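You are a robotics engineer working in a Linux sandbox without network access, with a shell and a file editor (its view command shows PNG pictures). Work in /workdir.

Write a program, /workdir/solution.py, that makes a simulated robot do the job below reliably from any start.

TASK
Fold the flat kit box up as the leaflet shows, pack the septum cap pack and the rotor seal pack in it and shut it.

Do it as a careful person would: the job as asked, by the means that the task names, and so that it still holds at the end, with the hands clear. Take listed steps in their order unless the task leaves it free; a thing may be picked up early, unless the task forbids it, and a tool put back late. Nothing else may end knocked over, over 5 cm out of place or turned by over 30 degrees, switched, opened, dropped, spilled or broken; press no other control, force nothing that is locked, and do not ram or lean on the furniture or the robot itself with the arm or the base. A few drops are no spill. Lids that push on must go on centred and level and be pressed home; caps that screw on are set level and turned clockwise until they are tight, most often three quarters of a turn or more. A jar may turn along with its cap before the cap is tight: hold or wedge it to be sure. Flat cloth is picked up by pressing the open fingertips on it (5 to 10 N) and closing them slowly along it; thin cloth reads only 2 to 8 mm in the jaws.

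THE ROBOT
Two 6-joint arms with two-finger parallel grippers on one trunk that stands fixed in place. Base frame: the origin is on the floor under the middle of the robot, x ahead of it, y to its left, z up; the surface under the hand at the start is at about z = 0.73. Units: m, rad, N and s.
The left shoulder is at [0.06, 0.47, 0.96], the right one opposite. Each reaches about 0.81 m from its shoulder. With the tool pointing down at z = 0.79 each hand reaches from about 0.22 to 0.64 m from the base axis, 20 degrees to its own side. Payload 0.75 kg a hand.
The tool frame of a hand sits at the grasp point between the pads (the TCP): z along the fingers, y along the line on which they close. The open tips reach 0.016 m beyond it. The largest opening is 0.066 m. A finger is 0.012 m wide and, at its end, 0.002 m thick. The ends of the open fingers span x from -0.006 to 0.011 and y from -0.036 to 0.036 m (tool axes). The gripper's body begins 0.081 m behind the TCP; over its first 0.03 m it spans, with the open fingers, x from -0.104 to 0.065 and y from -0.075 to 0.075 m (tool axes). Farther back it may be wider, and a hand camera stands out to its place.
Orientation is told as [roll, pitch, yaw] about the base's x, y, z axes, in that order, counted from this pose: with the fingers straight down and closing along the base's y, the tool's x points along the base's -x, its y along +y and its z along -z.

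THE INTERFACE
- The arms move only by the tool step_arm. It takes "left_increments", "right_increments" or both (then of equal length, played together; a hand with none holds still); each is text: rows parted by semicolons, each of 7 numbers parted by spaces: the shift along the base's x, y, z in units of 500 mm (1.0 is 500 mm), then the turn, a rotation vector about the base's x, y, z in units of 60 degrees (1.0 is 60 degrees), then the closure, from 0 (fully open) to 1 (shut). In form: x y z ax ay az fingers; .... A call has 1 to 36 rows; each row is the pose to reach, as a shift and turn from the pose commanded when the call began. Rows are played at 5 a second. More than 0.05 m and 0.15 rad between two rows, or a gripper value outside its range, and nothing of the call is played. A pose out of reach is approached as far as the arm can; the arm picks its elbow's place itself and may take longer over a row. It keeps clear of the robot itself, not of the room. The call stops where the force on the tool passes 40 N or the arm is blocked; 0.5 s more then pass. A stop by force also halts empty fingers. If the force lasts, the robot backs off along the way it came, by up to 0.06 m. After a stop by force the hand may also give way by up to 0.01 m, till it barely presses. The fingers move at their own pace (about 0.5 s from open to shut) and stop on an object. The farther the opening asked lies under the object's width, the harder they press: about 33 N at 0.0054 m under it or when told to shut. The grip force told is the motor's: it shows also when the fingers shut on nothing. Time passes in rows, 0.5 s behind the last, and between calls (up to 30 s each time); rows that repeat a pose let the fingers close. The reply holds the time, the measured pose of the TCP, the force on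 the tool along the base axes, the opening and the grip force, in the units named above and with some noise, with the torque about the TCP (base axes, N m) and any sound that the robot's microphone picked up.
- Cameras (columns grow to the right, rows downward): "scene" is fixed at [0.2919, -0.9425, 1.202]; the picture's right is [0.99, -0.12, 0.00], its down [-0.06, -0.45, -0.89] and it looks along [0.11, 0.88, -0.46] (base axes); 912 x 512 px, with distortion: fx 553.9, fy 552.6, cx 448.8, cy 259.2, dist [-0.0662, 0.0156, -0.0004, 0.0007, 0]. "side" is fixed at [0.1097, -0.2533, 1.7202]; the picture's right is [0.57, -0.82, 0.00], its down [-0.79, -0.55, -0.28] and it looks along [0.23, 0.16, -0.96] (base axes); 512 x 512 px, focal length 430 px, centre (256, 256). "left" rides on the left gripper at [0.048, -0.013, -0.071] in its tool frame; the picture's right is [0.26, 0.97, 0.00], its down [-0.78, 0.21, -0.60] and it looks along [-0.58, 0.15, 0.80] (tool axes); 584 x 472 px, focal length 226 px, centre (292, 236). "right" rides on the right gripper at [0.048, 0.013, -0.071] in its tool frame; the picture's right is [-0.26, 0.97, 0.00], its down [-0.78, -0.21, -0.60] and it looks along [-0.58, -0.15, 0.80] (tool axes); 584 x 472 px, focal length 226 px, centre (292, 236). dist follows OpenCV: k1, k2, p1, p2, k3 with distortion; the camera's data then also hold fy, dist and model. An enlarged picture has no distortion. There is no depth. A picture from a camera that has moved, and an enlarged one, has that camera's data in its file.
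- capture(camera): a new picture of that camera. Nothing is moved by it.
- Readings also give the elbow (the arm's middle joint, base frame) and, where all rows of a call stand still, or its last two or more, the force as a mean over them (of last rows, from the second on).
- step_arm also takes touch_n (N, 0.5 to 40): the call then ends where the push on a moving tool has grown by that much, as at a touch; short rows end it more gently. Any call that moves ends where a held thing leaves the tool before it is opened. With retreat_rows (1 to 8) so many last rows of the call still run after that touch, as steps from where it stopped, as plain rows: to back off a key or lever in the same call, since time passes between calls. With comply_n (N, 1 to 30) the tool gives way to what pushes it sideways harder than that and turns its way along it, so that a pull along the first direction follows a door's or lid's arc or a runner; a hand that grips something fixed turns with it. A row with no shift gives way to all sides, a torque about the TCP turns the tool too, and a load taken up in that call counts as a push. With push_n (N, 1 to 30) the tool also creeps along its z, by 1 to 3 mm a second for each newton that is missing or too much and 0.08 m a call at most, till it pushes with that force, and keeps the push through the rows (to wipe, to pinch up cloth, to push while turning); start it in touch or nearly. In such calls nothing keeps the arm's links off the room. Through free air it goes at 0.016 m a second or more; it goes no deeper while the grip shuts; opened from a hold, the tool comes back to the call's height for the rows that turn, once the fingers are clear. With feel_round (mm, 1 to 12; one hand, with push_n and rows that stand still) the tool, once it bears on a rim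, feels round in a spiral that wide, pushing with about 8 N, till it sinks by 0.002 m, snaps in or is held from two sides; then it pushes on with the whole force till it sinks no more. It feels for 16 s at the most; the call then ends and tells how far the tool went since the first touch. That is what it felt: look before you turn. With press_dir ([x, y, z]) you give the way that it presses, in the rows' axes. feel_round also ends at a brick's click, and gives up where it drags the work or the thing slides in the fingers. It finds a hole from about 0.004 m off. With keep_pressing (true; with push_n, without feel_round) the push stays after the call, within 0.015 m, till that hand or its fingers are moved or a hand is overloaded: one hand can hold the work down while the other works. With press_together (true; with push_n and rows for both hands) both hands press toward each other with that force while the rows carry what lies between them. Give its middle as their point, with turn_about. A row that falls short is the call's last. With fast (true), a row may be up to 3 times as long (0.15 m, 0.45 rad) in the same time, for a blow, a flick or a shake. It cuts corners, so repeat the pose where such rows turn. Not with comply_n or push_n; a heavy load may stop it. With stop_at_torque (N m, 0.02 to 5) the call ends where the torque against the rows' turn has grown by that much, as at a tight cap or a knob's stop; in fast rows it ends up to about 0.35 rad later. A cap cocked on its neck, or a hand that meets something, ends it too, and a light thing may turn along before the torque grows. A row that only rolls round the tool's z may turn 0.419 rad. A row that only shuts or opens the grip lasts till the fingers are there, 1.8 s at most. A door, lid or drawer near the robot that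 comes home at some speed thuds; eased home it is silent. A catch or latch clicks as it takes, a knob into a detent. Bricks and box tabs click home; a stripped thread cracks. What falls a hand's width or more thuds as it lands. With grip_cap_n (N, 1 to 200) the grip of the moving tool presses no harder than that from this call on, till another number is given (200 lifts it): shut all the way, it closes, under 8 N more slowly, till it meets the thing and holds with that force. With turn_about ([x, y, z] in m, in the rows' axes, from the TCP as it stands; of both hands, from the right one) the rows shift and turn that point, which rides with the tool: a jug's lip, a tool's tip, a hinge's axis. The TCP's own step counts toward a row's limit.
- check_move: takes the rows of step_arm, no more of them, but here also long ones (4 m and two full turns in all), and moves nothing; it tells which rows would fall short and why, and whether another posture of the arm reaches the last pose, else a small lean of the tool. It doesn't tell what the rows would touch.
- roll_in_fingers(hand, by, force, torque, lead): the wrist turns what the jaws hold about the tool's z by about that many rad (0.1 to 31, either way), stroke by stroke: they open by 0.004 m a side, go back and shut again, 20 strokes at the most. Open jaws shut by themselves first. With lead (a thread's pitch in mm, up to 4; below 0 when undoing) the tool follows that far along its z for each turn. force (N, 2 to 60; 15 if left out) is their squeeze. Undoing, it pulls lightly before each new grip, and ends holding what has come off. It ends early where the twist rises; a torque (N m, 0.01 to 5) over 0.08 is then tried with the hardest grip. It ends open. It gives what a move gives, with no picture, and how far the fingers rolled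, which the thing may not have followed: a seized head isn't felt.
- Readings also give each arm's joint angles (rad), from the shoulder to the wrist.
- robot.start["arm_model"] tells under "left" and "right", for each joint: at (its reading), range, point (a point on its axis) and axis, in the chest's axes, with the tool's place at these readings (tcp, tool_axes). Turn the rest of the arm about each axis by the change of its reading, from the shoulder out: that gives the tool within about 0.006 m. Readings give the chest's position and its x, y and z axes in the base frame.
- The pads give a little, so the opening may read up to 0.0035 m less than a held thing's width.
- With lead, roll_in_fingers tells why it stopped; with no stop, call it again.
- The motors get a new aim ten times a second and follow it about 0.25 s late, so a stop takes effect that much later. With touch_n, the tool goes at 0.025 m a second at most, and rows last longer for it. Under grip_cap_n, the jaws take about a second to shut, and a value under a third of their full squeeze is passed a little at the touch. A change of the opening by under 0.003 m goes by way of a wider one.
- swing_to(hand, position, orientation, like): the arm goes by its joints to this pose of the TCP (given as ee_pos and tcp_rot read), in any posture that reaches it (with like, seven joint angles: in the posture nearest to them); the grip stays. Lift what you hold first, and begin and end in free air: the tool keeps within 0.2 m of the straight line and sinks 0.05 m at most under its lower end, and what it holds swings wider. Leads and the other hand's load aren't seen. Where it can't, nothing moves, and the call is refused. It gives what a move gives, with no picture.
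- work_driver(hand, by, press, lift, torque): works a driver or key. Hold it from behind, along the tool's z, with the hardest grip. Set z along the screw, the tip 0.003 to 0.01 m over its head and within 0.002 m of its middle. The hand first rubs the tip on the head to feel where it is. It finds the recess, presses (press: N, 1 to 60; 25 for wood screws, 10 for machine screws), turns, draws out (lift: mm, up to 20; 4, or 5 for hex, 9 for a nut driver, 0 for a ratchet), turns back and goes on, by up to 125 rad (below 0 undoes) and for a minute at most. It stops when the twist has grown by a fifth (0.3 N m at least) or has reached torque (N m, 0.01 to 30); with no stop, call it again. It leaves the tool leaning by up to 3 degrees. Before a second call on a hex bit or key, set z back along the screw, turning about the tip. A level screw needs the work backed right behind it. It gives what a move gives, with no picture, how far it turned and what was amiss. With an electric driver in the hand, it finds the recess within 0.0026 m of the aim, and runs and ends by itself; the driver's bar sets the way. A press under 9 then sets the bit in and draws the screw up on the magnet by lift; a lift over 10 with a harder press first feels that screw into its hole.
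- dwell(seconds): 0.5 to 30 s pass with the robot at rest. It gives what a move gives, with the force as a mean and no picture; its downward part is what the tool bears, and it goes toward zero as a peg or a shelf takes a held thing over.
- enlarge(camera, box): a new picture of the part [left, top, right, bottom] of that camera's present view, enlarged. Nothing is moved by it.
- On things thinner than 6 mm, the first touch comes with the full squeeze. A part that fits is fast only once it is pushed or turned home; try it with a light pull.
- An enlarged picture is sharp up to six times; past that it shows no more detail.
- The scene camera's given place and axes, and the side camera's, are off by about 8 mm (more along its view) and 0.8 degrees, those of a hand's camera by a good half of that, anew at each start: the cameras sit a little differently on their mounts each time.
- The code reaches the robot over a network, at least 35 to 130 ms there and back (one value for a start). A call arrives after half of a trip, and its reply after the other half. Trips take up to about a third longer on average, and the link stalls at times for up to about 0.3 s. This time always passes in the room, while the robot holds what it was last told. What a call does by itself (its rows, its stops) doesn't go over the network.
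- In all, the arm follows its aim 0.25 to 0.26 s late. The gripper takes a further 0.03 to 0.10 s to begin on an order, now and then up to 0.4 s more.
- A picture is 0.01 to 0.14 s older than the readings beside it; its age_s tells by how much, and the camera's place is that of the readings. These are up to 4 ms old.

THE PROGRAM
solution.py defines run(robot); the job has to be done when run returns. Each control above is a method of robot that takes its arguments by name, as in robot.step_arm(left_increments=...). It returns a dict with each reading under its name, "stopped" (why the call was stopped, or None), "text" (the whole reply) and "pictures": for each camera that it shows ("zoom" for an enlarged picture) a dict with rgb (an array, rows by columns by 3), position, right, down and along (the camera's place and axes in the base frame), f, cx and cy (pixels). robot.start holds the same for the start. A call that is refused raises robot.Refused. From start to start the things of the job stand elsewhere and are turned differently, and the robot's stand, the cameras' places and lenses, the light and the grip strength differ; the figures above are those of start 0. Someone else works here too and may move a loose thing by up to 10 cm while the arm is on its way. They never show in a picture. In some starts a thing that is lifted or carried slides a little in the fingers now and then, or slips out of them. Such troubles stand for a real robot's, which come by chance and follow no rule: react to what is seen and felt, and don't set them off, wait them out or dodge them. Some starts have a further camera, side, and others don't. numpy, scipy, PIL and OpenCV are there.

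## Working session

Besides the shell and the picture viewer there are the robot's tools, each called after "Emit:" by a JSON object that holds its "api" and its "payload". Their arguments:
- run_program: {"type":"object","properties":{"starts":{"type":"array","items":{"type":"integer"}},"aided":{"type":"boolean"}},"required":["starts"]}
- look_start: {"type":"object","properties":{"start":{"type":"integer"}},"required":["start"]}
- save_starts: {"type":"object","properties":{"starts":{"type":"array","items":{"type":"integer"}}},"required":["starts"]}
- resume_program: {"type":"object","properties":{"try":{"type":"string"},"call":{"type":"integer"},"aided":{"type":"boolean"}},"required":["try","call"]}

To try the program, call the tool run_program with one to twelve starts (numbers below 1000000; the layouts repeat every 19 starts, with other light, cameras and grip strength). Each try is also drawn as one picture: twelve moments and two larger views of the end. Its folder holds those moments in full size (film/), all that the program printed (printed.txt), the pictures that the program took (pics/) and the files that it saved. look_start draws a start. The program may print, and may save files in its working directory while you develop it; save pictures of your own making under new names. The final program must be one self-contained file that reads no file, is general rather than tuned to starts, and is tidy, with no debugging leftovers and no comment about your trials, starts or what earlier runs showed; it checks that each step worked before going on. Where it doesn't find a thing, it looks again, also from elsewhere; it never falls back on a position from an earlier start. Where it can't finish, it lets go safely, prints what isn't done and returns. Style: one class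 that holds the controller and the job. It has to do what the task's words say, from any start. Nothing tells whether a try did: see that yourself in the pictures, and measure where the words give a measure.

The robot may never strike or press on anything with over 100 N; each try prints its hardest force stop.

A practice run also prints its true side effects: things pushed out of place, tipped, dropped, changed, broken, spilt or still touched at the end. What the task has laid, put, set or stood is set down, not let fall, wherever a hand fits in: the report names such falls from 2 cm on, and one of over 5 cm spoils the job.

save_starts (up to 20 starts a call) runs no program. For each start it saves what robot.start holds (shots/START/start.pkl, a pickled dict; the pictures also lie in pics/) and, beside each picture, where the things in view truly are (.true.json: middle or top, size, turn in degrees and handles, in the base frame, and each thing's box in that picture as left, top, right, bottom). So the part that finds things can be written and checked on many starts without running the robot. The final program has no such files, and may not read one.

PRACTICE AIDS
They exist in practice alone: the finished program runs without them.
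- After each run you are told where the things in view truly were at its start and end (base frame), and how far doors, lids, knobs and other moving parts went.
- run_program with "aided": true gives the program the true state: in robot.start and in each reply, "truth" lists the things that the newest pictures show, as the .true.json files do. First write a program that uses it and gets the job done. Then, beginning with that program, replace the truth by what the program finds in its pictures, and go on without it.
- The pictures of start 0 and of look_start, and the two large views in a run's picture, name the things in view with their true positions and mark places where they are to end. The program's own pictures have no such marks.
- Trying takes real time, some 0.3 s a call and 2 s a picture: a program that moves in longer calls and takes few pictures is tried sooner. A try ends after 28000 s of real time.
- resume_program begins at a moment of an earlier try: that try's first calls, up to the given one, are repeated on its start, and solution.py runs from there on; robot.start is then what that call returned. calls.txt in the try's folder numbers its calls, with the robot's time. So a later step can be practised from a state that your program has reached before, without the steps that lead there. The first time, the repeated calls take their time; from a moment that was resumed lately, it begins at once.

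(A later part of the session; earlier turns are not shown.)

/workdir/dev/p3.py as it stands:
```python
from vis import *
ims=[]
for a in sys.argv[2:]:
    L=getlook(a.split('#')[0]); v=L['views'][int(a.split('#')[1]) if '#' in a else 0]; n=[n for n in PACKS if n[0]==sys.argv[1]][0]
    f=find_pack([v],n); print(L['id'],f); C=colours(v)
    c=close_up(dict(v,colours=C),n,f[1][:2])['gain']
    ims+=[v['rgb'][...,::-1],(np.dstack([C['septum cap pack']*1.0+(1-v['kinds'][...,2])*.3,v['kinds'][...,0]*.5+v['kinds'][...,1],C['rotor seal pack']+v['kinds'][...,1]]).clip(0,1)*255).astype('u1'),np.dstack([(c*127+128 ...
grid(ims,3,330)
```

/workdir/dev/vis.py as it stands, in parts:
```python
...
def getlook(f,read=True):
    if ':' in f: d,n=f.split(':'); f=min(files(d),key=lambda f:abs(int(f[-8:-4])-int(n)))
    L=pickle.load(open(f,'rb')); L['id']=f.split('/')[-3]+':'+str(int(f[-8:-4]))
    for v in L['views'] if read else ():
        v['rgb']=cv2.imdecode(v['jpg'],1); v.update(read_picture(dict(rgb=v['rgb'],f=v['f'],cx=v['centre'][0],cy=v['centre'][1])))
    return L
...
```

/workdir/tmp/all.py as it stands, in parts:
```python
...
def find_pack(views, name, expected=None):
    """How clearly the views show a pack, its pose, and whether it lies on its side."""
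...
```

```bash
cd /workdir; cat runs/065_start68/log.txt; ls runs/065_start68 runs/065_start68/looks; cat runs/065_start68/printed.txt; cat dev/vis.py; cat src/steps.py
```

```text
44 t=80 survey:  q92 [353.  68. -16.] 0.7s
   PACK sep [229 298  77] v3
   PACK rot [368 339 -13] v15
   FAIL 74 the rotor seal pack is not seen locate/locate
   PACK rot [368 337 -10] v16
   FAIL 109 the rotor seal pack is not seen locate/locate
runs/065_start68:
calls.txt
film
film.png
log.txt
looks
pics
printed.txt
solution.py
trace.txt

runs/065_start68/looks:
0040.pkl
0044.pkl
0049.pkl
0074.pkl
0109.pkl
Interrupted: the rotor seal pack is not seen
Interrupted: the rotor seal pack is not seen
Not done: find the flat box and both packs; fold the far side up; fold the near side up; fold the far back ear in; fold the near back ear in; fold the far front ear in; fold the near front ear in; roll the front wall over and lock it; fold the far wing up; fold the flap up; fold the near wing up; raise the back wall; pack the septum cap pack; pack the rotor seal pack; shut the lid
# offline access to recorded looks (runs 061 on)
import sys,glob,pickle,cv2,numpy as np,time,os
sys.path.insert(0,'/workdir/dev')
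from aid import *
np.set_printoptions(precision=1,suppress=True,linewidth=220)
def files(d): return sorted(glob.glob(f'/workdir/runs/{d}/looks/*.pkl'))
def getlook(f,read=True):
    if ':' in f: d,n=f.split(':'); f=min(files(d),key=lambda f:abs(int(f[-8:-4])-int(n)))
    L=pickle.load(open(f,'rb')); L['id']=f.split('/')[-3]+':'+str(int(f[-8:-4]))
    for v in L['views'] if read else ():
        v['rgb']=cv2.imdecode(v['jpg'],1); v.update(read_picture(dict(rgb=v['rgb'],f=v['f'],cx=v['centre'][0],cy=v['centre'][1])))
    return L
def big(v,sc=2): return cv2.resize(v['rgb'][...,::-1],None,fx=sc,fy=sc,interpolation=cv2.INTER_CUBIC)
def overlay(v,st,sc=2,col=(0,255,255),im=None):
    im=big(v,sc) if im is None else im
    P,o,n=edge_points(st[None],FINE_EDGES,v['place']); s=in_sight(st[None],FINE_EDGES,P,v['place'])
    for u in project(v,P[s])*sc-.5:
        if np.abs(u).max()<5000: cv2.circle(im,tuple(np.round(u*8).astype(int)),10,col,-1,cv2.LINE_AA,3)
    return im
def grid(ims,cols,h=400,out='/workdir/tmp/a.png'):
    ims=[cv2.resize(i,(i.shape[1]*h//i.shape[0],h),interpolation=cv2.INTER_AREA) for i in ims]
    rows=[np.hstack(ims[i:i+cols]) for i in range(0,len(ims),cols)]; W=max(r.shape[1] for r in rows)
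    cv2.imwrite(out,np.vstack([np.pad(r,((0,0),(0,W-r.shape[1]),(0,0))) for r in rows]))
def diff(a,b,t=2): return ' '.join(f'{n}={b[i]:.0f}{a[i]-b[i]:+.1f}' for i,n in enumerate(['x','y','yaw']+[SHORT[n] for n in NAMES]) if abs(a[i]-b[i])>t)
if __name__=='__main__':
    ims=[]
    for a in sys.argv[1:]:
        L=getlook(a); print(L['id'],L['tag'],f"q{L['fit']:.2f}",L['state'].round().astype(int),'' if L['true'] is None else diff(L['state'],L['true']))
        ims+=[overlay(v,L['state']) if os.environ.get('OV') else big(v) for v in L['views'][-4:]]
    grid(ims,min(4,len(L['views'])),int(os.environ.get('H',380)))

    # ------------------------------------------------------------------ moving things about

    def bring_box(self, goal, slack=10):
        """Moves the box to where the hands reach what comes next, unless it is there."""
        goal, walled = np.array(goal, float), self.fold["far side"] > 58
        shift, turn = np.hypot(*(goal - self.box)[:2]), abs(goal[2] - self.box[2])
        if max(shift, 3 * turn) > (slack if walled else 18):
            self.box = self.lead_box(goal) if walled else self.slide_box(goal)
            self.look(sideways=False)
        for name in self.loose:
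            if not self.out_of_the_way(name, self.packs[name], -8):
                self.put_aside(name)

    def lead_box(self, goal):
        """Takes the box by its far side wall and moves it to the goal, or half of the way."""
        def at(frame, z, gap=0, out=0):
            return self.pad(hand, 81.5 + out, 15 * SIDE[hand], z, gap=gap, lean=lean, frame=frame)

        hands = ["left"] if self.lid_slope() > 12 else ["right", "left"]
        for end, hand, lean in product((goal, (goal + self.box) / 2), hands, (15, 22, 29, 36, 5)):
            if all(self.reaches(hand, at(frame, z)) for frame in (self.box, end) for z in (26, 90)):
                break
        else:
            raise RuntimeError("out of reach")
        out = 40 * cos(self.fold["far side"])
        self.stand_aside(OTHER[hand])
        self.travel(hand, at(self.box, 26, 44, out))
        self.move(hand, at(self.box, 26, 44, out), dict(at(self.box, 26), rows=3))
        if self.width(hand) > 0.3 and self.move(hand, at(self.box, 29),
                                                dict(at(end, 29), speed=70), dict(rows=1)):
            self.insist(hand, 1.5)
            self.move(hand, dict(p=self.aim[hand]["p"] - 3 * UP))
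        self.move(hand, dict(gap=30, rows=2), dict(p=self.aim[hand]["p"] + 60 * UP))
        return end

    def slide_box(self, goal):
        """Draws the flat blank to the goal with both hands pressed on it."""
        starts = {}
        for hand, y, leans in (("left", 140, (25, 32, 40, 46)), ("right", -170, (25, 15, 32, 5))):
            options = (
                [self.pad(hand, x, y * part, z, gap=20, lean=lean, frame=frame)
                 for frame in (self.box, goal) for z in (CARD, 90)]
                for part in (1, 0.7, 0.4) for x in (0, 30, -30, 55, -55) for lean in leans)
            starts[hand] = self.reachable(hand, options)[0]
        for hand, way in starts.items():
            self.travel(hand, dict(way, p=way["p"] + 3 * UP))
            ahead = (carried(way, self.box, goal)["p"] - way["p"]) @ (way["p"] - SHOULDER[hand]) > 0
            self.move(hand, dict(way, speed=30), dict(force=-(7 if ahead else 10) * UP))
        frames = between([self.box * [1, 1, 6], goal * [1, 1, 6]], 12)[1:]
        self.drag({hand: [carried(self.aim[hand], self.box, frame / [1, 1, 6]) for frame in frames]
                   for hand in HANDS})
        return goal

    def drag(self, paths):
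        """Plays ways under pressure, pulls on until friction gives way, and lifts off."""
        self.play({hand: ways + [dict(rows=2)] for hand, ways in paths.items()})
        ends = {hand: self.aim[hand]["p"] for hand in paths}
        for _ in range(6):
            short = {hand: (ends[hand] - self.tip(hand)[0]) * [1, 1, 0] for hand in paths}
            pulls = {hand: [dict(p=self.aim[hand]["p"] + d * (1 + 4 / np.linalg.norm(d)), speed=60)]
                     for hand, d in short.items() if np.linalg.norm(d) > 5 and self.load(hand) < 24}
            if not pulls:
                break
            self.play(pulls)
        eased = {hand: self.aim[hand]["p"] + self.miss(hand) * [1, 1, 0] for hand in paths}
        self.play({hand: [dict(p=p, rows=2), dict(force=np.zeros(6)), dict(p=p + 70 * UP)]
                   for hand, p in eased.items()})

    def taken_up(self, points, name):
        """Whether the box or the other pack takes up any of these points of the table."""
        points = np.array(points)
        for other in set(self.packs) - {name}:
            if (np.abs(within(self.packs[other], points)) < PACKS[other][:2] / 2).all(1).any():
                return True
        x, y = np.abs(within(self.box, points)).T
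        return self.fold["far side"] > 58 and (np.abs(np.maximum(x - 81.5, y - 70)) < 7).any()

    def grasps(self, name):
        """Ways for the left hand to take a pack across its width, with room for the fingers."""
        frame = self.packs[name]
        for gap, along in product((OPEN, PACKS[name][1] + 10), (0, 20, -20)):
            sides = np.outer((1, -1), (gap / 2, gap / 2 + 7)).ravel()
            if self.taken_up(placed(frame, lattice((along - 8, along + 8), sides, [0])), name):
                continue
            for lean, half_turn in product((15, 22, 5), (0, 180)):
                R = yawed(frame[2] + half_turn) @ about_y(-np.radians(lean)) @ TOOL_DOWN
                way = dict(p=placed(frame, [along, 0, 6]), R=R, gap=gap)
                if all(self.reaches("left", raised(way, z)) for z in (0, 70)):
                    yield way

    def lay_flat(self, name):
        """Pushes a pack over that has come to lie on its side."""
        frame = self.packs[name]
        sign = np.sign(within(frame, [self.box])[0, 1])
        at = self.leaning("left", partial(self.pad, "left", 0, azimuth=90, frame=frame),
                          [(28 * sign, 38), (-20 * sign, 38), (28 * sign, 90)], (10, 20, 30, 0))
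        self.travel("left", at(28 * sign, 38))
        self.move("left", at(-20 * sign, 38, speed=40), at(-20 * sign, 90))

    def draw_nearer(self, name):
        """Draws a pack that can't be taken with the fingertips pressed on its top: toward the
        left shoulder if it is too far off, else toward the free middle of the table."""
        spot, top = self.packs[name][:2], PACKS[name][2]
        toward = SHOULDER["left"][:2] - spot
        distance, radial = np.linalg.norm(toward), np.degrees(np.arctan2(-toward[1], -toward[0]))
        if distance < 500:
            toward = [440, 170] - spot
        shift = about_z(np.arctan2(toward[1], toward[0]))[:, 0] * max(distance - 545, 40)
        start, *_, end = self.reachable("left", (
            [dict(p=np.r_[spot, top + 6 * abs(sin(lean)) + z] + part * shift, gap=20,
                  R=yawed(radial + turn) @ about_y(-np.radians(lean)) @ TOOL_DOWN)
             for part, z in ((0, 0), (0, 50), (1, 0))]
            for turn in (0, 45, -45, 90, -90) for lean in (15, 25, 33, 40, 47, 0, -12)))
        self.travel("left", raised(start, 3), 70)
        self.move("left", dict(start, speed=30), dict(force=-7 * UP))
        self.drag({"left": [dict(end, speed=60)]})

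    def carry(self, name, goals, floor, clearance):
        """Picks a pack up and sets it down at the first of the goals that the hand reaches."""
        if self.tipped[name]:
            return self.lay_flat(name)
        frame, width = self.packs[name], PACKS[name][1]
        for goal, take in product(goals, self.grasps(name)):
            put = carried(raised(take, floor), frame, goal)
            if all(self.reaches("left", raised(put, z)) for z in (0, clearance)):
                break
        else:
            return self.draw_nearer(name)
        self.travel("left", raised(take, 40), 70)
        if not self.still_there(name):
            return
        self.move("left", dict(raised(take, 10), speed=70), dict(take, speed=30))
        if 4 < self.miss("left")[2] < 12:
            self.insist("left", 4)
        if self.miss("left")[2] < 7:
            self.move("left", dict(gap=0, rows=3), grip_cap_n=15)
        if abs(self.width("left") - width) < 6:
            if self.set_down(put, clearance - floor):
                self.packs[name] = goal
            elif self.width("left") > width - 6:
                self.set_down(take, clearance)
        self.move("left", dict(gap=max(width + 9, self.width("left")), rows=3),
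                  dict(p=np.r_[self.aim["left"]["p"][:2], 80], speed=100), grip_cap_n=200)

    def set_down(self, way, lift):
        """Takes the pack in the left hand over to the way and down; False if it fell short."""
        over = dict(raised(way, lift), gap=0)
        try:
            if not self.move("left", *self.route("left", over, over["p"][2])):
                return False
            self.trim("left")
            self.move("left", dict(rows=1), dict(p=way["p"] + 8 * UP, speed=60),
                      dict(p=way["p"] - UP, speed=25), dict(rows=1))
        except RuntimeError:
            return False
        return self.tip("left")[0][2] < way["p"][2] + 7

    def out_of_the_way(self, name, frame, margin=0):
        """Whether a pack there is clear of all the places to which the box will be brought."""
        fingers = placed(frame, [(0, 50 + margin, 0), (0, -50 - margin, 0)])
        return (all(y > np.interp(x, (375, 385, 430, 440, 500, 510), (200, 162, 162, 130, 130, 70))
                    for x, y, _ in footprint(name, frame, margin))
                and all(x > 485 or y > 125 for x, y, _ in fingers))

    def put_aside(self, name):
        """Parks a pack beyond the box, or first the other one if that takes up all the room."""
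        for name, other in permutations(sorted(PACKS, key=name.__ne__)):
            spots = [spot for spot in PARKING if self.out_of_the_way(name, spot, 4)
                     and np.hypot(*(spot - self.packs[other])[:2]) > 98]
            if not self.folded:                     # the blank may still lie there
                spots = [spot for spot in spots
                         if panel_at(within(self.box, footprint(name, spot, 6))).max() < 0]
            if spots:
                spots.sort(key=lambda spot: np.hypot(*(spot - SHOULDER["left"])[:2]))
                self.locate(name)
                self.carry(name, spots, 0, 32)
                return self.locate(name)

    # ------------------------------------------------------------------ folding

    def across(self, hand, panel, u, z, gap, roll, **options):
        """A pad pose u beyond the panel's hinge, with the jaws closing across that hinge."""
        _, hinge, outward, _ = PANELS[panel]
        azimuth = np.degrees(np.arctan2(outward[1], outward[0]))
        return self.pad(hand, *(np.array(hinge) + np.array(outward) * u), z, azimuth, gap,
                        roll=roll, **options)

    def crease(self, hand, panel, attempt):
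        """Gives a flat panel its first bend. The inner finger presses on the card behind the
        hinge, the outer one squeezes the panel's edge, and the hand rolls over the inner one."""
        width, press = WIDTH[panel], 15 if panel == "inner wall" else 17
        gap = min(OPEN, width + 22)
        inner = width + 4 - gap
        at = self.leaning(hand, partial(self.across, hand, panel, finger=-1),
                          [(inner, CARD, gap, -4), (inner, CARD, gap - 12, 38)], range(0, 35, 5))
        skim = self.skim.get(panel, -3.2)           # the outer finger just touches the table
        self.travel(hand, at(inner, CARD + 1, gap, skim))
        self.move(hand, at(inner, CARD, gap, skim, speed=30),
                  at(inner, CARD, gap, skim, push=press))
        self.move(hand, at(inner, CARD, gap - 4, skim, order=0, push=press), dict(rows=3),
                  grip_cap_n=11.5)
        behind = self.width(hand) - width
        if behind > -2:
            out = at(1, 0, 0, 0)["p"] - at(0, 0, 0, 0)["p"]
            inner = (self.tip(hand)[0] - at(0, 0, 0, 0)["p"]) @ out - self.width(hand) / 2 - 1
            ways, top = [], 40 if panel == "inner wall" else 46
            for angle in (2, 5, 9, 13, 18, 23, 28, 34, 40, top, top):
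                u, z = free_edge(width, angle) + [behind, -CARD]
                roll = np.degrees(np.arctan2(z, u))
                ways.append(at(inner, CARD + 1.5 * sin(roll), np.hypot(u, z), roll, order=0,
                               push=press))
            self.move(hand, *ways)
        self.skim[panel] = skim + (0.6 if behind < 3 else -0.4 if behind > 11 else 0)
        p = self.aim[hand]["p"]
        self.move(hand, dict(p=p + 3 * UP, gap=self.width(hand), force=np.zeros(6), rows=3),
< truncated lines 273-340 >
... 0.3
        if gripped:
            self.move(hand, *[at(*key) for key in between([[start], [128], [75]], 7)])
        self.move(hand, dict(gap=30, rows=2), dict(p=self.aim[hand]["p"] + 35 * UP, speed=100))
        return gripped

    def flatten_ear(self, hand, sx, sy, ear):
        """One finger sweeps the ear round against the side wall, which the other one backs."""
        def at(angle, z=31, lean=0):
            x, y = 80 - 40 * sin(angle), 78.2 + 40 * cos(angle)
            gap = np.interp(angle, (115, 135, 170), (97, 86, 83)) - x
            return self.pad(hand, sx * x, sy * y, z, 0, gap, -sx, -4, lean)

        angles = [ear - 25, *[a for a in range(60, 151, 10) if a > ear - 20], 158, 165, 171]
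        at = self.leaning(hand, at, [(angle,) for angle in angles], (0, 8, 16))
        self.travel(hand, at(angles[0]), 62)
        self.move(hand, *map(at, angles), dict(rows=4))
        self.move(hand, *map(at, (150, 130, 110, 90, 75)), at(75, 65))

    def fold_front(self, attempt):
        self.focus = 110
        self.bring_box((340, -28, 0))
        front, top, inner = (self.fold[name] for name in FRONT)
        heading = front + top + inner
        self.hold("right", 0, -48, gap=0)
        if heading < 5:
            self.crease("left", "inner wall", attempt)
        elif heading < 22:
            self.turn_over("left", "inner wall", heading, 92, leans=(0, 10, 20))
        elif front < 33 and heading < 125:
            self.raise_front(front, top, heading)
        else:
            self.lock_front(front, top, heading)

    def on_inner_wall(self, front, top, heading, radius, out=CARD / 2):
        """y and z of a point on the inner wall, out from its middle toward its outer face."""
        legs = ((48.2, front), (6.5, front + top), (radius, heading), (out, heading - 90))
        return [71.6, CARD / 2] + sum(np.array([cos(a), sin(a)]) * size for size, a in legs)

    def raise_front(self, front, top, heading):
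        """Pinches the inner wall and draws the front wall up by it."""
        def at(front, heading, gap=0, out=0):
            y, z = self.on_inner_wall(front, 5, heading, 26, 0)
            return self.pad("left", -50, y + out, z, -90, gap, roll=90 - heading)

        start, raised = (front, max(heading, 60)), (92, 104)
        self.travel("left", at(*start, 50, 12), 110)
        self.move("left", at(*start, 50, 12), at(*start, 44, 4), dict(at(*start), rows=3))
        if self.width("left") > 0.3:
            self.move("left", *[at(*key) for key in between([start, raised], 6)], dict(rows=4))
            self.move("left", *[at(*key) for key in between([raised, (58, 86)], 8)])
        self.move("left", dict(gap=40, rows=2), dict(p=self.aim["left"]["p"] + 40 * UP))

    def flat(self, x, y, z, roll=66, **more):
        """The way that lays the back of the left hand's shut fingers over the front wall."""
        return self.pad("left", x, y, z, -90, roll=roll, **more)

    def lock_front(self, front, top, heading):
        """The back of a left finger stands the front wall up. The right hand comes down astride
        it and shuts the inner wall over the ears, and the left one presses the tabs home."""
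        def astride(heading, radius, roll, room, **more):
            y, z = self.on_inner_wall(90, 40, heading, radius)
            gap = (73.1 + room - y) * cos(roll) - max(49.7 - z, 0) * sin(roll)
            return self.pad("right", -50, y - 2, z, -90, gap, 1, roll, **more)

        def press(push, squeeze):
            self.play({"left": [ridge(56, 50, push=push, pull=0.2 * push), dict(rows=2)],
                       "right": [astride(265, 37, -12, 0, order=0)]}, grip_cap_n=squeeze)

        ridge = partial(self.flat, 48)
        keys = [(*self.on_inner_wall(front, top, heading, 18, 28), 25)]
        for angle, way in np.linspace((front, heading), (84, max(heading, 165)), 7):
            keys.append((*self.on_inner_wall(angle, top, way, 18, 3),
                         np.interp(angle, (35, 80), (25, 60))))
        self.clicks = 0
        self.travel("left", ridge(*keys[0]), 110)
        self.move("left", *[ridge(*key) for key in between(keys + [(54, 53, 62)], 6)], dict(rows=1))
        if self.miss("left")[2] < 2:                # the standing wall would hold the finger up
            return self.move("left", dict(p=self.aim["left"]["p"] + 50 * UP))
        self.travel("right", astride(140, 30, 0, 14), 105)
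        keys = between([(140, 30, 0, 14), (200, 28, 0, 7), (245, 36, -12, 2)], 8)
        self.move("right", *[astride(*key) for key in keys])
        self.move("right", astride(265, 37, -12, 0, order=0, rows=3), dict(rows=2), grip_cap_n=30)
        for push, squeeze in 2 * ((2, 30), (6, 30), (10, 30), (14, 30), (14, 3), (19, 3), (23, 3)):
            if self.clicks < 2:
                press(push, squeeze)
        if self.clicks:
            press(23, 3)
        self.play({"left": [ridge(56, 56, 62, rows=2), ridge(85, 64, 62, speed=60)],
                   "right": [astride(230, 35, -12, 10, rows=2)]}, grip_cap_n=200)
        self.move("right", dict(p=self.aim["right"]["p"] + 45 * UP))

    def fold_on_lid(self, panel, attempt):
        """Lays a wing right over onto the lid, so that it springs back to upright. The flap is
        bent less: its spring is needed to keep the lid shut."""
        self.focus = -200
        self.bring_box((388 if panel == "near wing" else 362, 42, 0))
        if self.fold[panel] < 5:
            self.stand_aside("left")
            return self.crease("right", panel, attempt)
        self.hold("left", -25 * PANELS[panel][2][0], -141, (34, 37, 40))
        if panel == "flap":
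            top = 120 + 4 * self.turns[panel]
            self.turn_over("right", panel, self.fold[panel], top, roll=-18, leans=(0, 10))
        else:
            self.turn_over("right", panel, self.fold[panel], 172)

    def lid_slope(self):
        return self.fold["back wall"] + self.fold["lid"]

    def on_lid(self, back, lid, distance):
        """y and z of the point on the lid's outer face at this distance from its hinge."""
        legs = ((47.8, back), (distance, back + lid), (CARD / 2, back + lid - 90))
        return [-71.7, CARD / 2] + sum(np.array([-cos(a), sin(a)]) * size for size, a in legs)

    def behind_lid(self, back, lid, distance, clear=0):
        """The way that lays the right fingertips on the lid's outer face, or clear of it."""
        way = self.pad("right", 0, 0, 0, gap=30, lean=np.interp(back + lid, (60, 120), (52, 42)))
        normal = yawed(self.box[2]) @ [0, -sin(back + lid), -cos(back + lid)]
        p = placed(self.box, [-30, *self.on_lid(back, lid, distance)])
        return dict(way, p=p + normal * (clear + 6 * abs(normal @ way["R"][:, 0])), speed=70)

    def brace(self):
        """Presses the left fingertips on the front wall so that the box can't tip forward."""
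        self.hold("left", 34, 65, (42,), z=51, force=14, gap=30)

    def tip_lid_up(self, attempt):
        """Creases the lid's hinge by swinging the lid up on its near wing."""
        def at(angle, gap):
            y, z = self.on_lid(0, angle, 92) + 24 * np.array([sin(angle), cos(angle)])
            return self.pad("right", -76, y, z, gap=gap, lean=35 - angle)

        start, top = max(self.fold["lid"], 0), 68 + 2 * attempt
        self.travel("right", at(start, 36))
        self.move("right", at(start, 36), dict(gap=0, rows=3))
        self.move("right", *[at(angle, 0) for angle in np.linspace(start, top, 14)], dict(rows=1))
        self.move("right", *[at(angle, 0) for angle in np.linspace(top, 30, 7)],
                  dict(gap=36, rows=2), dict(p=at(30, 0)["p"] + 60 * UP))

    def sweep_lid(self, ending):
        """Comes in behind the lid and pushes close to its hinge, so that the back wall stands
        before the wings come down on the ears."""
        back, lid = self.fold["back wall"], self.fold["lid"]
        lift, start = max(0, 68 - back - lid), np.interp(back + lid, (42, 66), (100, 18))
        lifted, bent = (back + 0.15 * lift, lid + 0.85 * lift), max(lid + 10, 40)
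        keys = between([(back, lid, start), (*lifted, start), (*lifted, 16),
                        (max(back + 8, 35), bent, 20), (93, bent, 38)] + ending, 6)
        near = self.behind_lid(*keys[0], clear=16)
        far = dict(near, p=near["p"] - 45 * yawed(self.box[2])[:, 1])
        self.travel("right", far, self.on_lid(back, lid, 133)[1] + 40)
        self.move("right", near, *[self.behind_lid(*key) for key in keys], dict(rows=1))

    def raise_back(self, attempt):
        self.focus = -200
        self.bring_box((384, 42, 0), 25)
        self.brace()
        if self.lid_slope() < 17:
            return self.tip_lid_up(attempt)
        self.sweep_lid([])
        self.move("right", *[self.behind_lid(*key, 38) for key in between([(90, 40), (42, 30)], 7)])
        self.move("right", dict(p=self.aim["right"]["p"] - 90 * yawed(self.box[2])[:, 1]))

    def pack(self, name, attempt):
        self.focus = 0
        self.loose = [other for other in self.loose if other != name]
        x, y, _ = placed(self.box, [PACK_PLACE[name], 0, 0])
        self.locate(name)
        self.carry(name, [np.array([x, y, self.box[2] + yaw]) for yaw in (-90, 90)], CARD, 62)
        self.locate(name)

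    def tuck_flap(self, deeper):
        """The right hand lowers the lid while the left one bends the flap in past the wall."""
        def at(lid, flap, radius, clear=0):
            heading = 90 + lid + flap
            y, z = (self.on_lid(90, lid, 133) + radius * np.array([-cos(heading), sin(heading)])
                    + (CARD / 2 + clear) * np.array([-sin(heading), -cos(heading)]))
            way = self.pad("left", 20, y + 4, z - 4, gap=30, lean=45, speed=60)
            return dict(way, force=yawed(self.box[2]) @ [0, -np.interp(flap, (70, 110), (0, 2)), 0])

        flap = self.fold["flap"]
        self.sweep_lid([(90, 50, 90), (88, 54, 90)])
        self.holding.pop("left")
        self.move("left", dict(force=np.zeros(6)), dict(p=self.aim["left"]["p"] + 10 * UP, rows=2),
                  at(80, 50, 40, 12), at(66, flap - 5, 48, 30))
        self.move("right", dict(self.behind_lid(89, 66, 90), speed=30))
        keys = between([(flap, 24, 15), (flap, 24, 0), (118, 23, -deeper)], 8)
        self.move("left", *[at(66, *key) for key in keys], dict(rows=1))
        self.insist("left")
        keys = between([(66, 118, 23, -deeper), (74, 116, 22, -deeper), (79, 104, 12, 0)], 3)
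        self.play({"left": [at(*key) for key in keys],
                   "right": [self.behind_lid(89, key[0] + 2, 90) for key in keys] + [dict(rows=1)]})
        if self.miss("right")[2] > 7:
            raise RuntimeError("the flap has caught on the front wall")
        self.move("left", at(79, 70, 8, 12), at(70, 60, 40, 30))

    def shut(self, attempt):
        """Tucks the flap in and presses the lid home."""
        self.focus = 0
        if self.lid_slope() > 155:
            self.travel("right", self.behind_lid(89, self.lid_slope() - 89, 90, clear=6), 110)
        else:
            self.bring_box((384, 42, 0), 25)
            self.brace()
            self.tuck_flap(min(2 * attempt, 5))
        down, push = self.behind_lid(90, 91, 90), min(6 + 2 * attempt, 12)
        self.move("right", dict(down, speed=25), dict(force=-push * UP, rows=3), dict(rows=2))
        self.move("right", dict(force=np.zeros(6), rows=2), dict(raised(down, 15), speed=30))

    # ------------------------------------------------------------------ the job

    def packed(self, name):
        """Whether a pack lies flat in the box, the first one leaving room for the second."""
        x, y = within(self.box, footprint(name, self.packs[name])).T
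        return (not self.tipped[name] and np.abs(y).max() < 75 and x.max() < 85
                and x.min() > (-7 if PACK_PLACE[name] > 0 else -85))

    def steps(self):
        """What has to be done, in order: its name, the part that it folds, its check and one try
        at it."""
        fold = self.fold
        for side in ("far side", "near side"):
            yield (f"fold the {side} up", side, lambda: self.turns[side] > 1 and fold[side] > 85,
                   partial(self.fold_side, side))
        for ear in ("far back ear", "near back ear", "far front ear", "near front ear"):
            yield f"fold the {ear} in", ear, lambda: fold[ear] > 79, partial(self.fold_ear, ear)
        yield ("roll the front wall over and lock it", "inner wall",
               lambda: fold["front wall"] > 80 and fold["wall top"] + fold["inner wall"] > 160,
               self.fold_front)
        for panel, least in (("far wing", 80), ("flap", 52), ("near wing", 80)):
            yield (f"fold the {panel} up", panel, lambda: fold[panel] > least,
                   partial(self.fold_on_lid, panel))
        yield "raise the back wall", "lid", lambda: fold["back wall"] > 24, self.raise_back
        for name in PACKS:
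            yield f"pack the {name}", None, partial(self.packed, name), partial(self.pack, name)
        yield "shut the lid", "lid", lambda: self.lid_slope() > 174, self.shut

    def attempt(self, action, *arguments):
        """Does the action; if that goes wrong, says why and takes the hands back."""
        try:
            action(*arguments)
            return True
        except (RuntimeError, self.robot.Refused) as trouble:
            print(f"Interrupted: {trouble}")
            self.withdraw()
            return False

    def prepare(self):
        """Finds the blank and the packs, and clears the table for the work."""
        if not any(self.attempt(self.survey, n) and self.calibrated for n in range(4)):
            return False
        if not all(any(self.attempt(self.locate, name) for _ in range(2)) for name in PACKS):
            return False
        self.loose = list(PACKS)
        for _ in range(6):
            for name in PACKS:
                if not self.out_of_the_way(name, self.packs[name]):
                    self.attempt(self.put_aside, name)
        return self.attempt(self.look)

    def achieve(self, part, done, action):
        """Tries the action and looks, until the step is seen to be done."""
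        self.part = part
        for attempt in range(10):
            if done():
                break
            self.attempt(action, attempt)
            if not (self.attempt(self.look) or self.attempt(self.look)):
                return False
        self.folded += [part] * (part is not None)
        return done()

    def do(self):
        steps = self.steps()
        undone = [] if self.prepare() else ["find the flat box and both packs"]
        for name, *step in steps:
            if undone or not self.achieve(*step):
                undone.append(name)
        self.withdraw()
        print("Not done: " + "; ".join(undone) if undone else "The box is folded, packed and shut.")


def run(robot):
    KitBoxJob(robot).do()
```

```bash
cd /workdir; cat src/arms.py; sed -n 1,110p src/sight.py
```

```text
class KitBoxJob:
    """Arm control, vision and the steps of the job. A move that can't go on raises
    RuntimeError; the step that it belongs to then looks again and tries anew."""

    def __init__(self, robot):
        self.robot, self.reading = robot, robot.start
        self.errors = {camera: 0 * size for camera, size in ERRORS.items()}
        self.calibrated = False
        self.bias = {hand: np.zeros(6) for hand in HANDS}
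        self.drift = {hand: np.zeros(6) for hand in HANDS}    # the way each joint last went
        self.aim, self.sent = {}, {}
        for hand in HANDS:
            self.settle(hand, self.width(hand))
        self.holding = {}                                     # hand -> spot that it presses on
        self.clicks = 0
        self.box = np.zeros(3)                                # x, y, yaw
        self.fold = {name: 0.0 for name in PANELS}            # hinge angles
        self.fit = 0.0                                        # how well they fitted the pictures
        self.packs = {}                                       # name -> x, y, yaw
        self.tipped = {}                                      # name -> whether it is on its side
        self.loose = []                                       # packs that are parked on the table
        self.part, self.folded = None, []                     # the part in work, and those done
        self.turns = Counter()                                # panel -> times turned over
        self.skim = {}                                        # panel -> roll for the next crease
        self.focus = 0.0                                      # box y of the present work

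    # ------------------------------------------------------------------ arm control

    def joints(self, hand):
        return np.delete(np.array(self.reading[f"{hand}_joint angles"], float), 2)

    def tip(self, hand):
        return forward(hand, self.joints(hand), self.errors[hand])

    def tcp(self, hand):
        """The TCP's pose as the robot reads it."""
        R = Rotation.from_euler("xyz", self.reading[f"{hand}_tcp_rot"]).as_matrix() @ TOOL_DOWN
        return np.array(self.reading[f"{hand}_ee_pos"]) * 1000 - TABLE, R

    def width(self, hand):
        return self.reading[f"{hand}_gripper_width"] * 1000

    def load(self, hand):
        return np.linalg.norm(self.reading[f"{hand}_contact_force"])

    def miss(self, hand):
        return self.tip(hand)[0] - self.aim[hand]["p"]

    def settle(self, hand, gap):
        """Takes the hand's measured pose as its aim, as the robot does after a stop."""
        p, R = self.tip(hand)
        self.aim[hand] = dict(p=p, R=R, gap=gap, force=np.zeros(6))
        self.sent[hand] = self.tcp(hand)

    def solve(self, hand, way):
        q = inverse(hand, way["p"], way["R"], self.errors[hand])
        if q is None:
            raise RuntimeError("out of reach")
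        return q

    def reaches(self, hand, way):
        q = inverse(hand, way["p"], way["R"], self.errors[hand])
        hull = way["p"] + HAND_HULL @ way["R"].T
        return (q is not None and (q > LOWEST).all() and (q < HIGHEST).all()
                and hull[:, 2].min() > 8
                and not ((hull[:, 0] < PLATFORM_X) & (hull[:, 2] < PLATFORM_Z)).any())

    def rows(self, hand, ways):
        """Commands that take the soft joints through the ways despite sag, friction and load."""
        rows, aim = [], self.aim[hand]
        before = self.solve(hand, aim)
        for way in ways:
            goal = {key: way.get(key, aim[key]) for key in aim}
            if abs(goal["gap"] - aim["gap"]) < GAP_STEP - 0.01:
                goal["gap"] = aim["gap"]
            goal["force"] = np.r_[goal["force"], np.zeros(6)][:6]
            shift, turn = goal["p"] - aim["p"], rotation_vector(goal["R"] @ aim["R"].T)
            load = goal["force"] - aim["force"]
            count = int(np.ceil(max(way.get("rows", 1), np.linalg.norm(turn) / 0.125,
                                    np.linalg.norm(shift) / (0.2 * way.get("speed", 160)),
                                    np.linalg.norm(load[:3]) / 6.01)))
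            for part in np.arange(1, count + 1) / count:
                q = self.solve(hand, dict(p=aim["p"] + shift * part,
                                          R=rotation(turn * part) @ aim["R"]))
                self.drift[hand] = np.clip(self.drift[hand] + (q - before) / 0.002, -1, 1)
                before = q
                band = DEAD_BAND + [0, 0.012 * (np.sin(q[1] + ELBOW_OFFSET) - 0.55), 0, 0, 0, 0]
                order = q + band * self.drift[hand] + self.bias[hand] - sag(q)
                force = aim["force"] + load * part
                if force.any():
                    order += jacobian(hand, q).T @ force / STIFFNESS
                p, R = forward(hand, order)
                rows.append((p - R @ TIP, R, goal["gap"]))
            aim = goal
        self.aim[hand] = aim
        return rows

    def play(self, paths, **options):
        """Plays the ways of one or both hands. False if something slipped from the jaws."""
        plans = {hand: self.rows(hand, ways) for hand, ways in paths.items()}
        steps, last = [], {hand: self.sent[hand] for hand in plans}
        for i in range(max(map(len, plans.values()))):
            row = {hand: plan[min(i, len(plan) - 1)] for hand, plan in plans.items()}
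            change = {hand: (p - last[hand][0], rotation_vector(R @ last[hand][1].T))
                      for hand, (p, R, _) in row.items()}
            count = 1 + int(max(max(np.linalg.norm(shift) / 48, np.linalg.norm(turn) / 0.146)
                                for shift, turn in change.values()))
            for part in np.arange(1, count + 1) / count:
                steps.append({hand: (last[hand][0] + shift * part,
                                     rotation(turn * part) @ last[hand][1], row[hand][2])
                              for hand, (shift, turn) in change.items()})
            last = row
        for first in range(0, len(steps), 36):
            call, texts = steps[first:first + 36], {}
            for hand in plans:
                p0, R0 = self.sent[hand]
                texts[f"{hand}_increments"] = as_text(
                    [*(p - p0) / 500, *rotation_vector(R @ R0.T) / np.radians(60),
                     np.clip(1 - gap / OPEN, 0, 1)] for p, R, gap in (step[hand] for step in call))
                self.sent[hand] = call[-1][hand][:2]
            self.reading = self.robot.step_arm(**texts, **options)
            stopped = self.reading["stopped"]
            self.clicks += self.reading["text"].count("click")
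            if stopped or "out of reach" in self.reading["text"]:
                for hand in HANDS if stopped else plans:
                    self.settle(hand, self.width(hand))
                    self.holding.pop(hand, None)
                if "held thing" in (stopped or ""):
                    return False
                raise RuntimeError(stopped or "out of reach")
        return True

    def move(self, hand, *ways, **options):
        return self.play({hand: ways}, **options)

    def trim(self, hand):
        """Adds what the joints now fall short of their aim to all further commands."""
        self.bias[hand] = self.bias[hand] + self.solve(hand, self.aim[hand]) - self.joints(hand)

    def insist(self, hand, tolerance=2.5):
        """Pushes on where the card holds the hand back from its aim."""
        for _ in range(2):
            if np.linalg.norm(self.miss(hand)) > tolerance:
                self.trim(hand)
                self.move(hand, dict(rows=1))

    def lifted(self, hand, p, R, height):
        """The pose at no less than the height, drawn in as far as the arm needs for that."""
        p = np.r_[p[:2], max(p[2], height)]
        for _ in range(30):
            q = inverse(hand, p, R, self.errors[hand])
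            if q is not None and q[2] > LOWEST[2] - 0.05:
                break
            p = p + 0.006 * (SHOULDER[hand] - p) * [1, 1, 0]
        return dict(p=p, R=R)

    def route(self, hand, way, height):
        """Ways that lift the hand to a free height, take it across and down to the way."""
        self.holding.pop(hand, None)
        start, goal = (self.lifted(hand, at["p"], at["R"], height) for at in (self.aim[hand], way))
        ways = [dict(force=np.zeros(6))] if self.aim[hand]["force"].any() else []
        if start["p"][2] > self.aim[hand]["p"][2] + 1:
            ways.append(start)
        a, b = self.solve(hand, start), self.solve(hand, goal)
        for q in np.linspace(a, b, int(np.abs(b - a).max() / 0.1) + 3)[1:]:
            ways.append(dict(self.lifted(hand, *forward(hand, q, self.errors[hand]), height),
                             gap=way["gap"]))
        return ways + [dict(p=way["p"], R=way["R"], speed=120)]

    def travel(self, hand, way, height=90):
        """Goes through free air to just above the way and takes out the joints' lag."""
        self.move(hand, *self.route(hand, dict(way, p=way["p"] + 6 * UP), height))
        self.trim(hand)

    def pad(self, hand, x, y, z, azimuth=0, gap=0, finger=0, roll=0, lean=0, order=None,
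            push=0, pull=0, frame=None, **more):
        """The way that puts a fingertip at x, y of the box, with its lowest corner at z.

        The jaws close along the azimuth; finger is 1 for the one toward it, -1 for the other
        and 0 for their middle. roll raises finger 1, lean tips the hand toward its shoulder.
        The fingertip presses down with push and along the azimuth with pull. order is the
        opening asked for where it is less than the gap that a held thing leaves.
        """
        frame = self.box if frame is None else frame
        out = yawed(frame[2] + azimuth)[:, 0]
        ahead = np.cross(UP, out)
        ahead *= np.sign(ahead @ (placed(frame, [0, 0, 0]) - SHOULDER[hand]))
        across = out * cos(roll) + UP * sin(roll)
        along = (out * sin(roll) - UP * cos(roll)) * cos(lean) + ahead * sin(lean)
        R = np.column_stack([np.cross(across, along), across, along])
        if R[:, 0] @ ahead > 0:
            R = R * [-1, -1, 1]
        arm, force = finger * gap / 2 * across, pull * out - push * UP
        return dict(p=placed(frame, [x, y, z + 6 * abs(R[2, 0])]) - arm, R=R,
                    gap=gap if order is None else order,
                    force=np.r_[force, np.cross(arm, force)], **more)

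    def reachable(self, hand, options):
        """The first of the lists of ways that the hand reaches throughout."""
        for ways in options:
            if all(self.reaches(hand, way) for way in ways):
                return ways
        raise RuntimeError("out of reach")

    def leaning(self, hand, place, keys, leans):
        """place with the first of the leans at which the hand reaches all the keys."""
        for lean in leans:
            if all(self.reaches(hand, place(*key, lean=lean)) for key in keys):
                return partial(place, lean=lean)
        raise RuntimeError("out of reach")

    def hover(self, hand, y):
        """The way above the box's middle line from which the hand's camera overlooks y."""
        frame = [*placed(self.box, [0, y, 0])[:2], 0]
        return self.reachable(hand, (
            [self.pad(hand, x, SIDE[hand] * back, 115, gap=OPEN, lean=lean, frame=frame)]
            for back in (95, 140, 50, 185, 0) for x in (0, -50, 50, 100)
            for lean in (10, 20, 30, 40)))[0]

    def stand_aside(self, hand):
        self.move(hand, *self.route(hand, self.hover(hand, 130 if hand == "left" else -200), 90))

    def hold(self, hand, x, y, leans=(38, 30, 45), z=CARD, force=18, gap=OPEN):
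        """Presses both fingertips on a spot of the box, unless they are there already."""
        if self.holding.get(hand) == (x, y):
            return
        at = self.leaning(hand, partial(self.pad, hand, gap=gap), [(x, y, z), (x, y, 90)], leans)
        self.travel(hand, at(x, y, z + 3))
        self.move(hand, at(x, y, z, speed=30), at(x, y, z, push=force))
        self.holding[hand] = (x, y)

    def swing(self, hand, spot):
        """Has the robot take the hand, pointing down, to a spot in free air."""
        way = dict(p=spot, R=TOOL_DOWN, gap=self.aim[hand]["gap"], force=np.zeros(6))
        p, R = forward(hand, self.solve(hand, way))
        self.reading = self.robot.swing_to(
            hand=hand, position=list((p - R @ TIP + TABLE) / 1000),
            orientation=list(Rotation.from_matrix(R @ TOOL_DOWN).as_euler("xyz")))
        self.sent[hand], self.aim[hand] = (p - R @ TIP, R), way

    def withdraw(self):
        """Opens the jaws, draws both hands back and up and puts them at rest."""
        self.holding.clear()
        for hand in sorted(HANDS, key=self.load, reverse=True):
            gap = min(OPEN, self.width(hand) + 15)
            for shift in (np.zeros(3), -50 * self.tcp(hand)[1][:, 2], 90 * UP):
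                rows = [[*shift * part / 500, 0, 0, 0, 1 - gap / OPEN] for part in (0.5, 1, 1)]
                self.reading = self.robot.step_arm(grip_cap_n=200,
                                                   **{f"{hand}_increments": as_text(rows)})
        for hand in HANDS:
            self.bias[hand] = np.zeros(6)
            self.settle(hand, self.width(hand))
            self.swing(hand, REST[hand])


# ---------------------------------------------------------------------- the blank in pictures
# A "state" holds the box's x, y and yaw and then the hinge angle of every panel. A "view" is a
# picture with its camera (place, axes, f, centre) and the maps that are worked out from it.

NAMES = list(PANELS)
HINGE = {name: 3 + i for i, name in enumerate(NAMES)}      # a hinge angle's place in a state
ROUGH = np.r_[[15.0] * 3, [0.06] * 3]                      # a camera's slack before calibration
ERRORS = {"left": ARM_ERRORS, "right": ARM_ERRORS, "scene": np.r_[[9.0] * 3, [0.014] * 3]}
PLAY = {"left": np.repeat([1, 0.004], 3), "right": np.repeat([1, 0.004], 3),
        "scene": np.repeat([0.7, 0.0007], 3)}              # a camera's slack after calibration
DIRECTIONS = 8                                             # bins for the direction of edges
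CARD_NOT_TABLE = np.float32([-1, 1, 0])                    # weights of a view's "kinds"


def rise(value, low, high):
    return np.clip((value - low) / (high - low), 0, 1)


def blurred(image, sigma):
    return cv2.GaussianBlur(image, (0, 0), sigma)


def pixel(image, uv):
    """Values of a map at picture coordinates, interpolated; 0 outside."""
    flat = (uv - 0.5).astype(np.float32).reshape(-1, uv.shape[-2], 2)
    return cv2.remap(image, flat, None, cv2.INTER_LINEAR).reshape(uv.shape[:-1] + image.shape[2:])


def panel_at(points):
    """Number of the panel that covers each point of the flat blank; -1 for none."""
    cells = np.clip(points + [140, 300], 0, [279, 489]).astype(np.int16)
    return PANEL_MAP[cells[..., 1], cells[..., 0]]


def draw_panel_map():
    image = np.full((490, 280), -1, np.int8)
    for i, (*_, outline) in enumerate(PANELS.values()):
        corners = np.round((np.array(outline) + [139.5, 299.5]) * 16).astype(np.int32)
        cv2.fillPoly(image, [corners], i, shift=4)
    return image


def sample_edges(step):
    """Points along all outlines: panel, place, outward way and the hinge there (0 for none)."""
    slots = [(0, [(x, 63), (x, 68), (x + 37, 68), (x + 37, 63)]) for x in (-63, 26)]
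    rows = []
    for i, outline in list(enumerate(panel[3] for panel in PANELS.values())) + slots:
        for a, b in zip(np.array(outline, float), np.roll(outline, -1, 0)):
            length = np.linalg.norm(b - a)
            out, count = np.array([b[1] - a[1], a[0] - b[0]]) / length, round(length / step)
            for part in (np.arange(count) + 0.5) / max(count, 1):
                point = a + (b - a) * part
                other = panel_at(point + 1.4 * out)
                joined = other >= 0 and PANELS[NAMES[max(i, other)]][0] == NAMES[min(i, other)]
                rows.append((i, *point, 0, *out, 0, max(i, other) if joined else 0))
    rows = np.array(rows, np.float32)
    return rows[:, 0].astype(int), rows[:, 1:4], rows[:, 4:7], rows[:, 7].astype(int)


PANEL_MAP = draw_panel_map()
ON_CARD = np.pad(PANEL_MAP >= 0, 200)
OUTSIDE = ndimage.distance_transform_edt(~ON_CARD) - ndimage.distance_transform_edt(ON_CARD)
COARSE_EDGES, FINE_EDGES = sample_edges(13), sample_edges(5)


def panel_frames(states):
    """Axes and origins that take the flat blank's points to the world: per state and panel."""
    angles = np.radians(states[:, 2:]).astype(np.float32)
    axes = np.zeros((len(states), len(NAMES), 3, 3), np.float32)
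    origins = np.zeros((len(states), len(NAMES), 3), np.float32)
    for i, (parent, hinge, outward, _) in enumerate(PANELS.values()):
        spin = np.cross(np.eye(3), np.cross([*outward, 0], UP) if parent else UP)
        angle = angles[:, i + 1 if parent else 0, None, None]
        turn = np.eye(3) + np.sin(angle) * spin + (1 - np.cos(angle)) * (spin @ spin)
        if parent:
            j, pivot = NAMES.index(parent), np.float32([*hinge, 0])
            axes[:, i] = axes[:, j] @ turn
            origins[:, i] = origins[:, j] + (axes[:, j] - axes[:, i]) @ pivot
        else:
            axes[:, i], origins[:, i, :2], origins[:, i, 2] = turn, states[:, :2], CARD / 2
    return axes, origins


def edge_points(states, edges, eye):
    """Edge samples on the faces that are turned to the eye: their places, their outward ways and
    their faces' normals, per state."""
    panels, points, outs, hinges = edges
    axes, origins = (part[:, panels] for part in panel_frames(states))
    place = np.einsum("npij,pj->npi", axes, points) + origins
    out = np.einsum("npij,pj->npi", axes, outs)
    face = np.sign(np.einsum("npi,npi->np", np.float32(eye) - place, axes[..., 2]))[..., None]
    mitre = np.tan(np.radians(np.clip(states[:, 3 + hinges, None], -100, 100), dtype="f") / 2)
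    mitre *= np.where(mitre * face < 0, np.float32(0.4), 1)        # outer corners are rounded
    return place + CARD / 2 * face * (axes[..., 2] - mitre * out), out, face * axes[..., 2]


def in_sight(states, edges, places, eye):
    """Whether each edge sample is an edge at all, and no other panel hides it from the eye."""
    panels, _, _, hinges = edges
    seen = (hinges == 0) | (np.abs(states[:, 3 + hinges]) > 25)
    axes, origins = panel_frames(states)
    for i in range(1, len(NAMES)):
        local = (places - origins[:, i, None]) @ axes[:, i]
        source = (np.float32(eye) - origins[:, i, None]) @ axes[:, i]
        n, p = np.nonzero(seen & (local[..., 2] * np.sign(source[..., 2]) < -0.5) & (panels != i))
        a, b = local[n, p], source[n, 0]
        seen[n, p] = panel_at(a[:, :2] + (b - a)[:, :2] * (a[:, 2:] / (a - b)[:, 2:])) != i
    return seen
```

```bash
cd /workdir/dev; python - <<'E'
from vis import *
L=getlook('065_start68:74')
for i,v in enumerate(L['views']):
    f=find_pack([v],'rotor seal pack'); print(i,v['camera'],v['place'].round(),round(f[0],2),f[1],f[2])
E
python p3.py r 065_start68:74#2 065_start68:74#3
```

```text
0 left [288. 218. 297.] 0.17 [370.3 336.3 -11.1] False
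1 scene [   32. -1042.   650.] 0.35 [367.  340.8  -7.6] False
2 left [290. 357. 172.] 0.11 [368.  336.6 -11.5] False
3 left [426. 168. 296.] 0.41 [368.9 335.5 -11.8] False
4 scene [   32. -1042.   650.] 0.38 [365.9 334.1 -11.5] False
5 left [290. 356. 172.] 0.1 [369.8 336.8 -12.1] False
6 left [293.  68. 299.] 0.39 [369.1 338.4 -10.5] False
7 scene [   32. -1042.   650.] 0.48 [367.9 339.2 -10.4] False
8 left [291. 359. 173.] 0.18 [368.9 336.2 -12.4] False
9 left [378. 318. 296.] 0 None False
10 scene [   32. -1042.   650.] 0.23 [370.3 341.2  -5.4] False
11 left [292. 356. 173.] 0.05 [370.9 336.5 -11.5] False
12 left [389.  29. 297.] 0.36 [369.1 338.5 -11.8] False
13 scene [   32. -1042.   650.] 0.29 [370.9 340.5   2.4] False
14 left [290. 358. 173.] 0.01 [371.2 336.2 -12.1] False
065_start68:74 (np.float64(0.11360772652309978), array([368. , 336.6, -11.5]), False)
065_start68:74 (np.float64(0.41119379194182165), array([368.9, 335.5, -11.8]), False)
```

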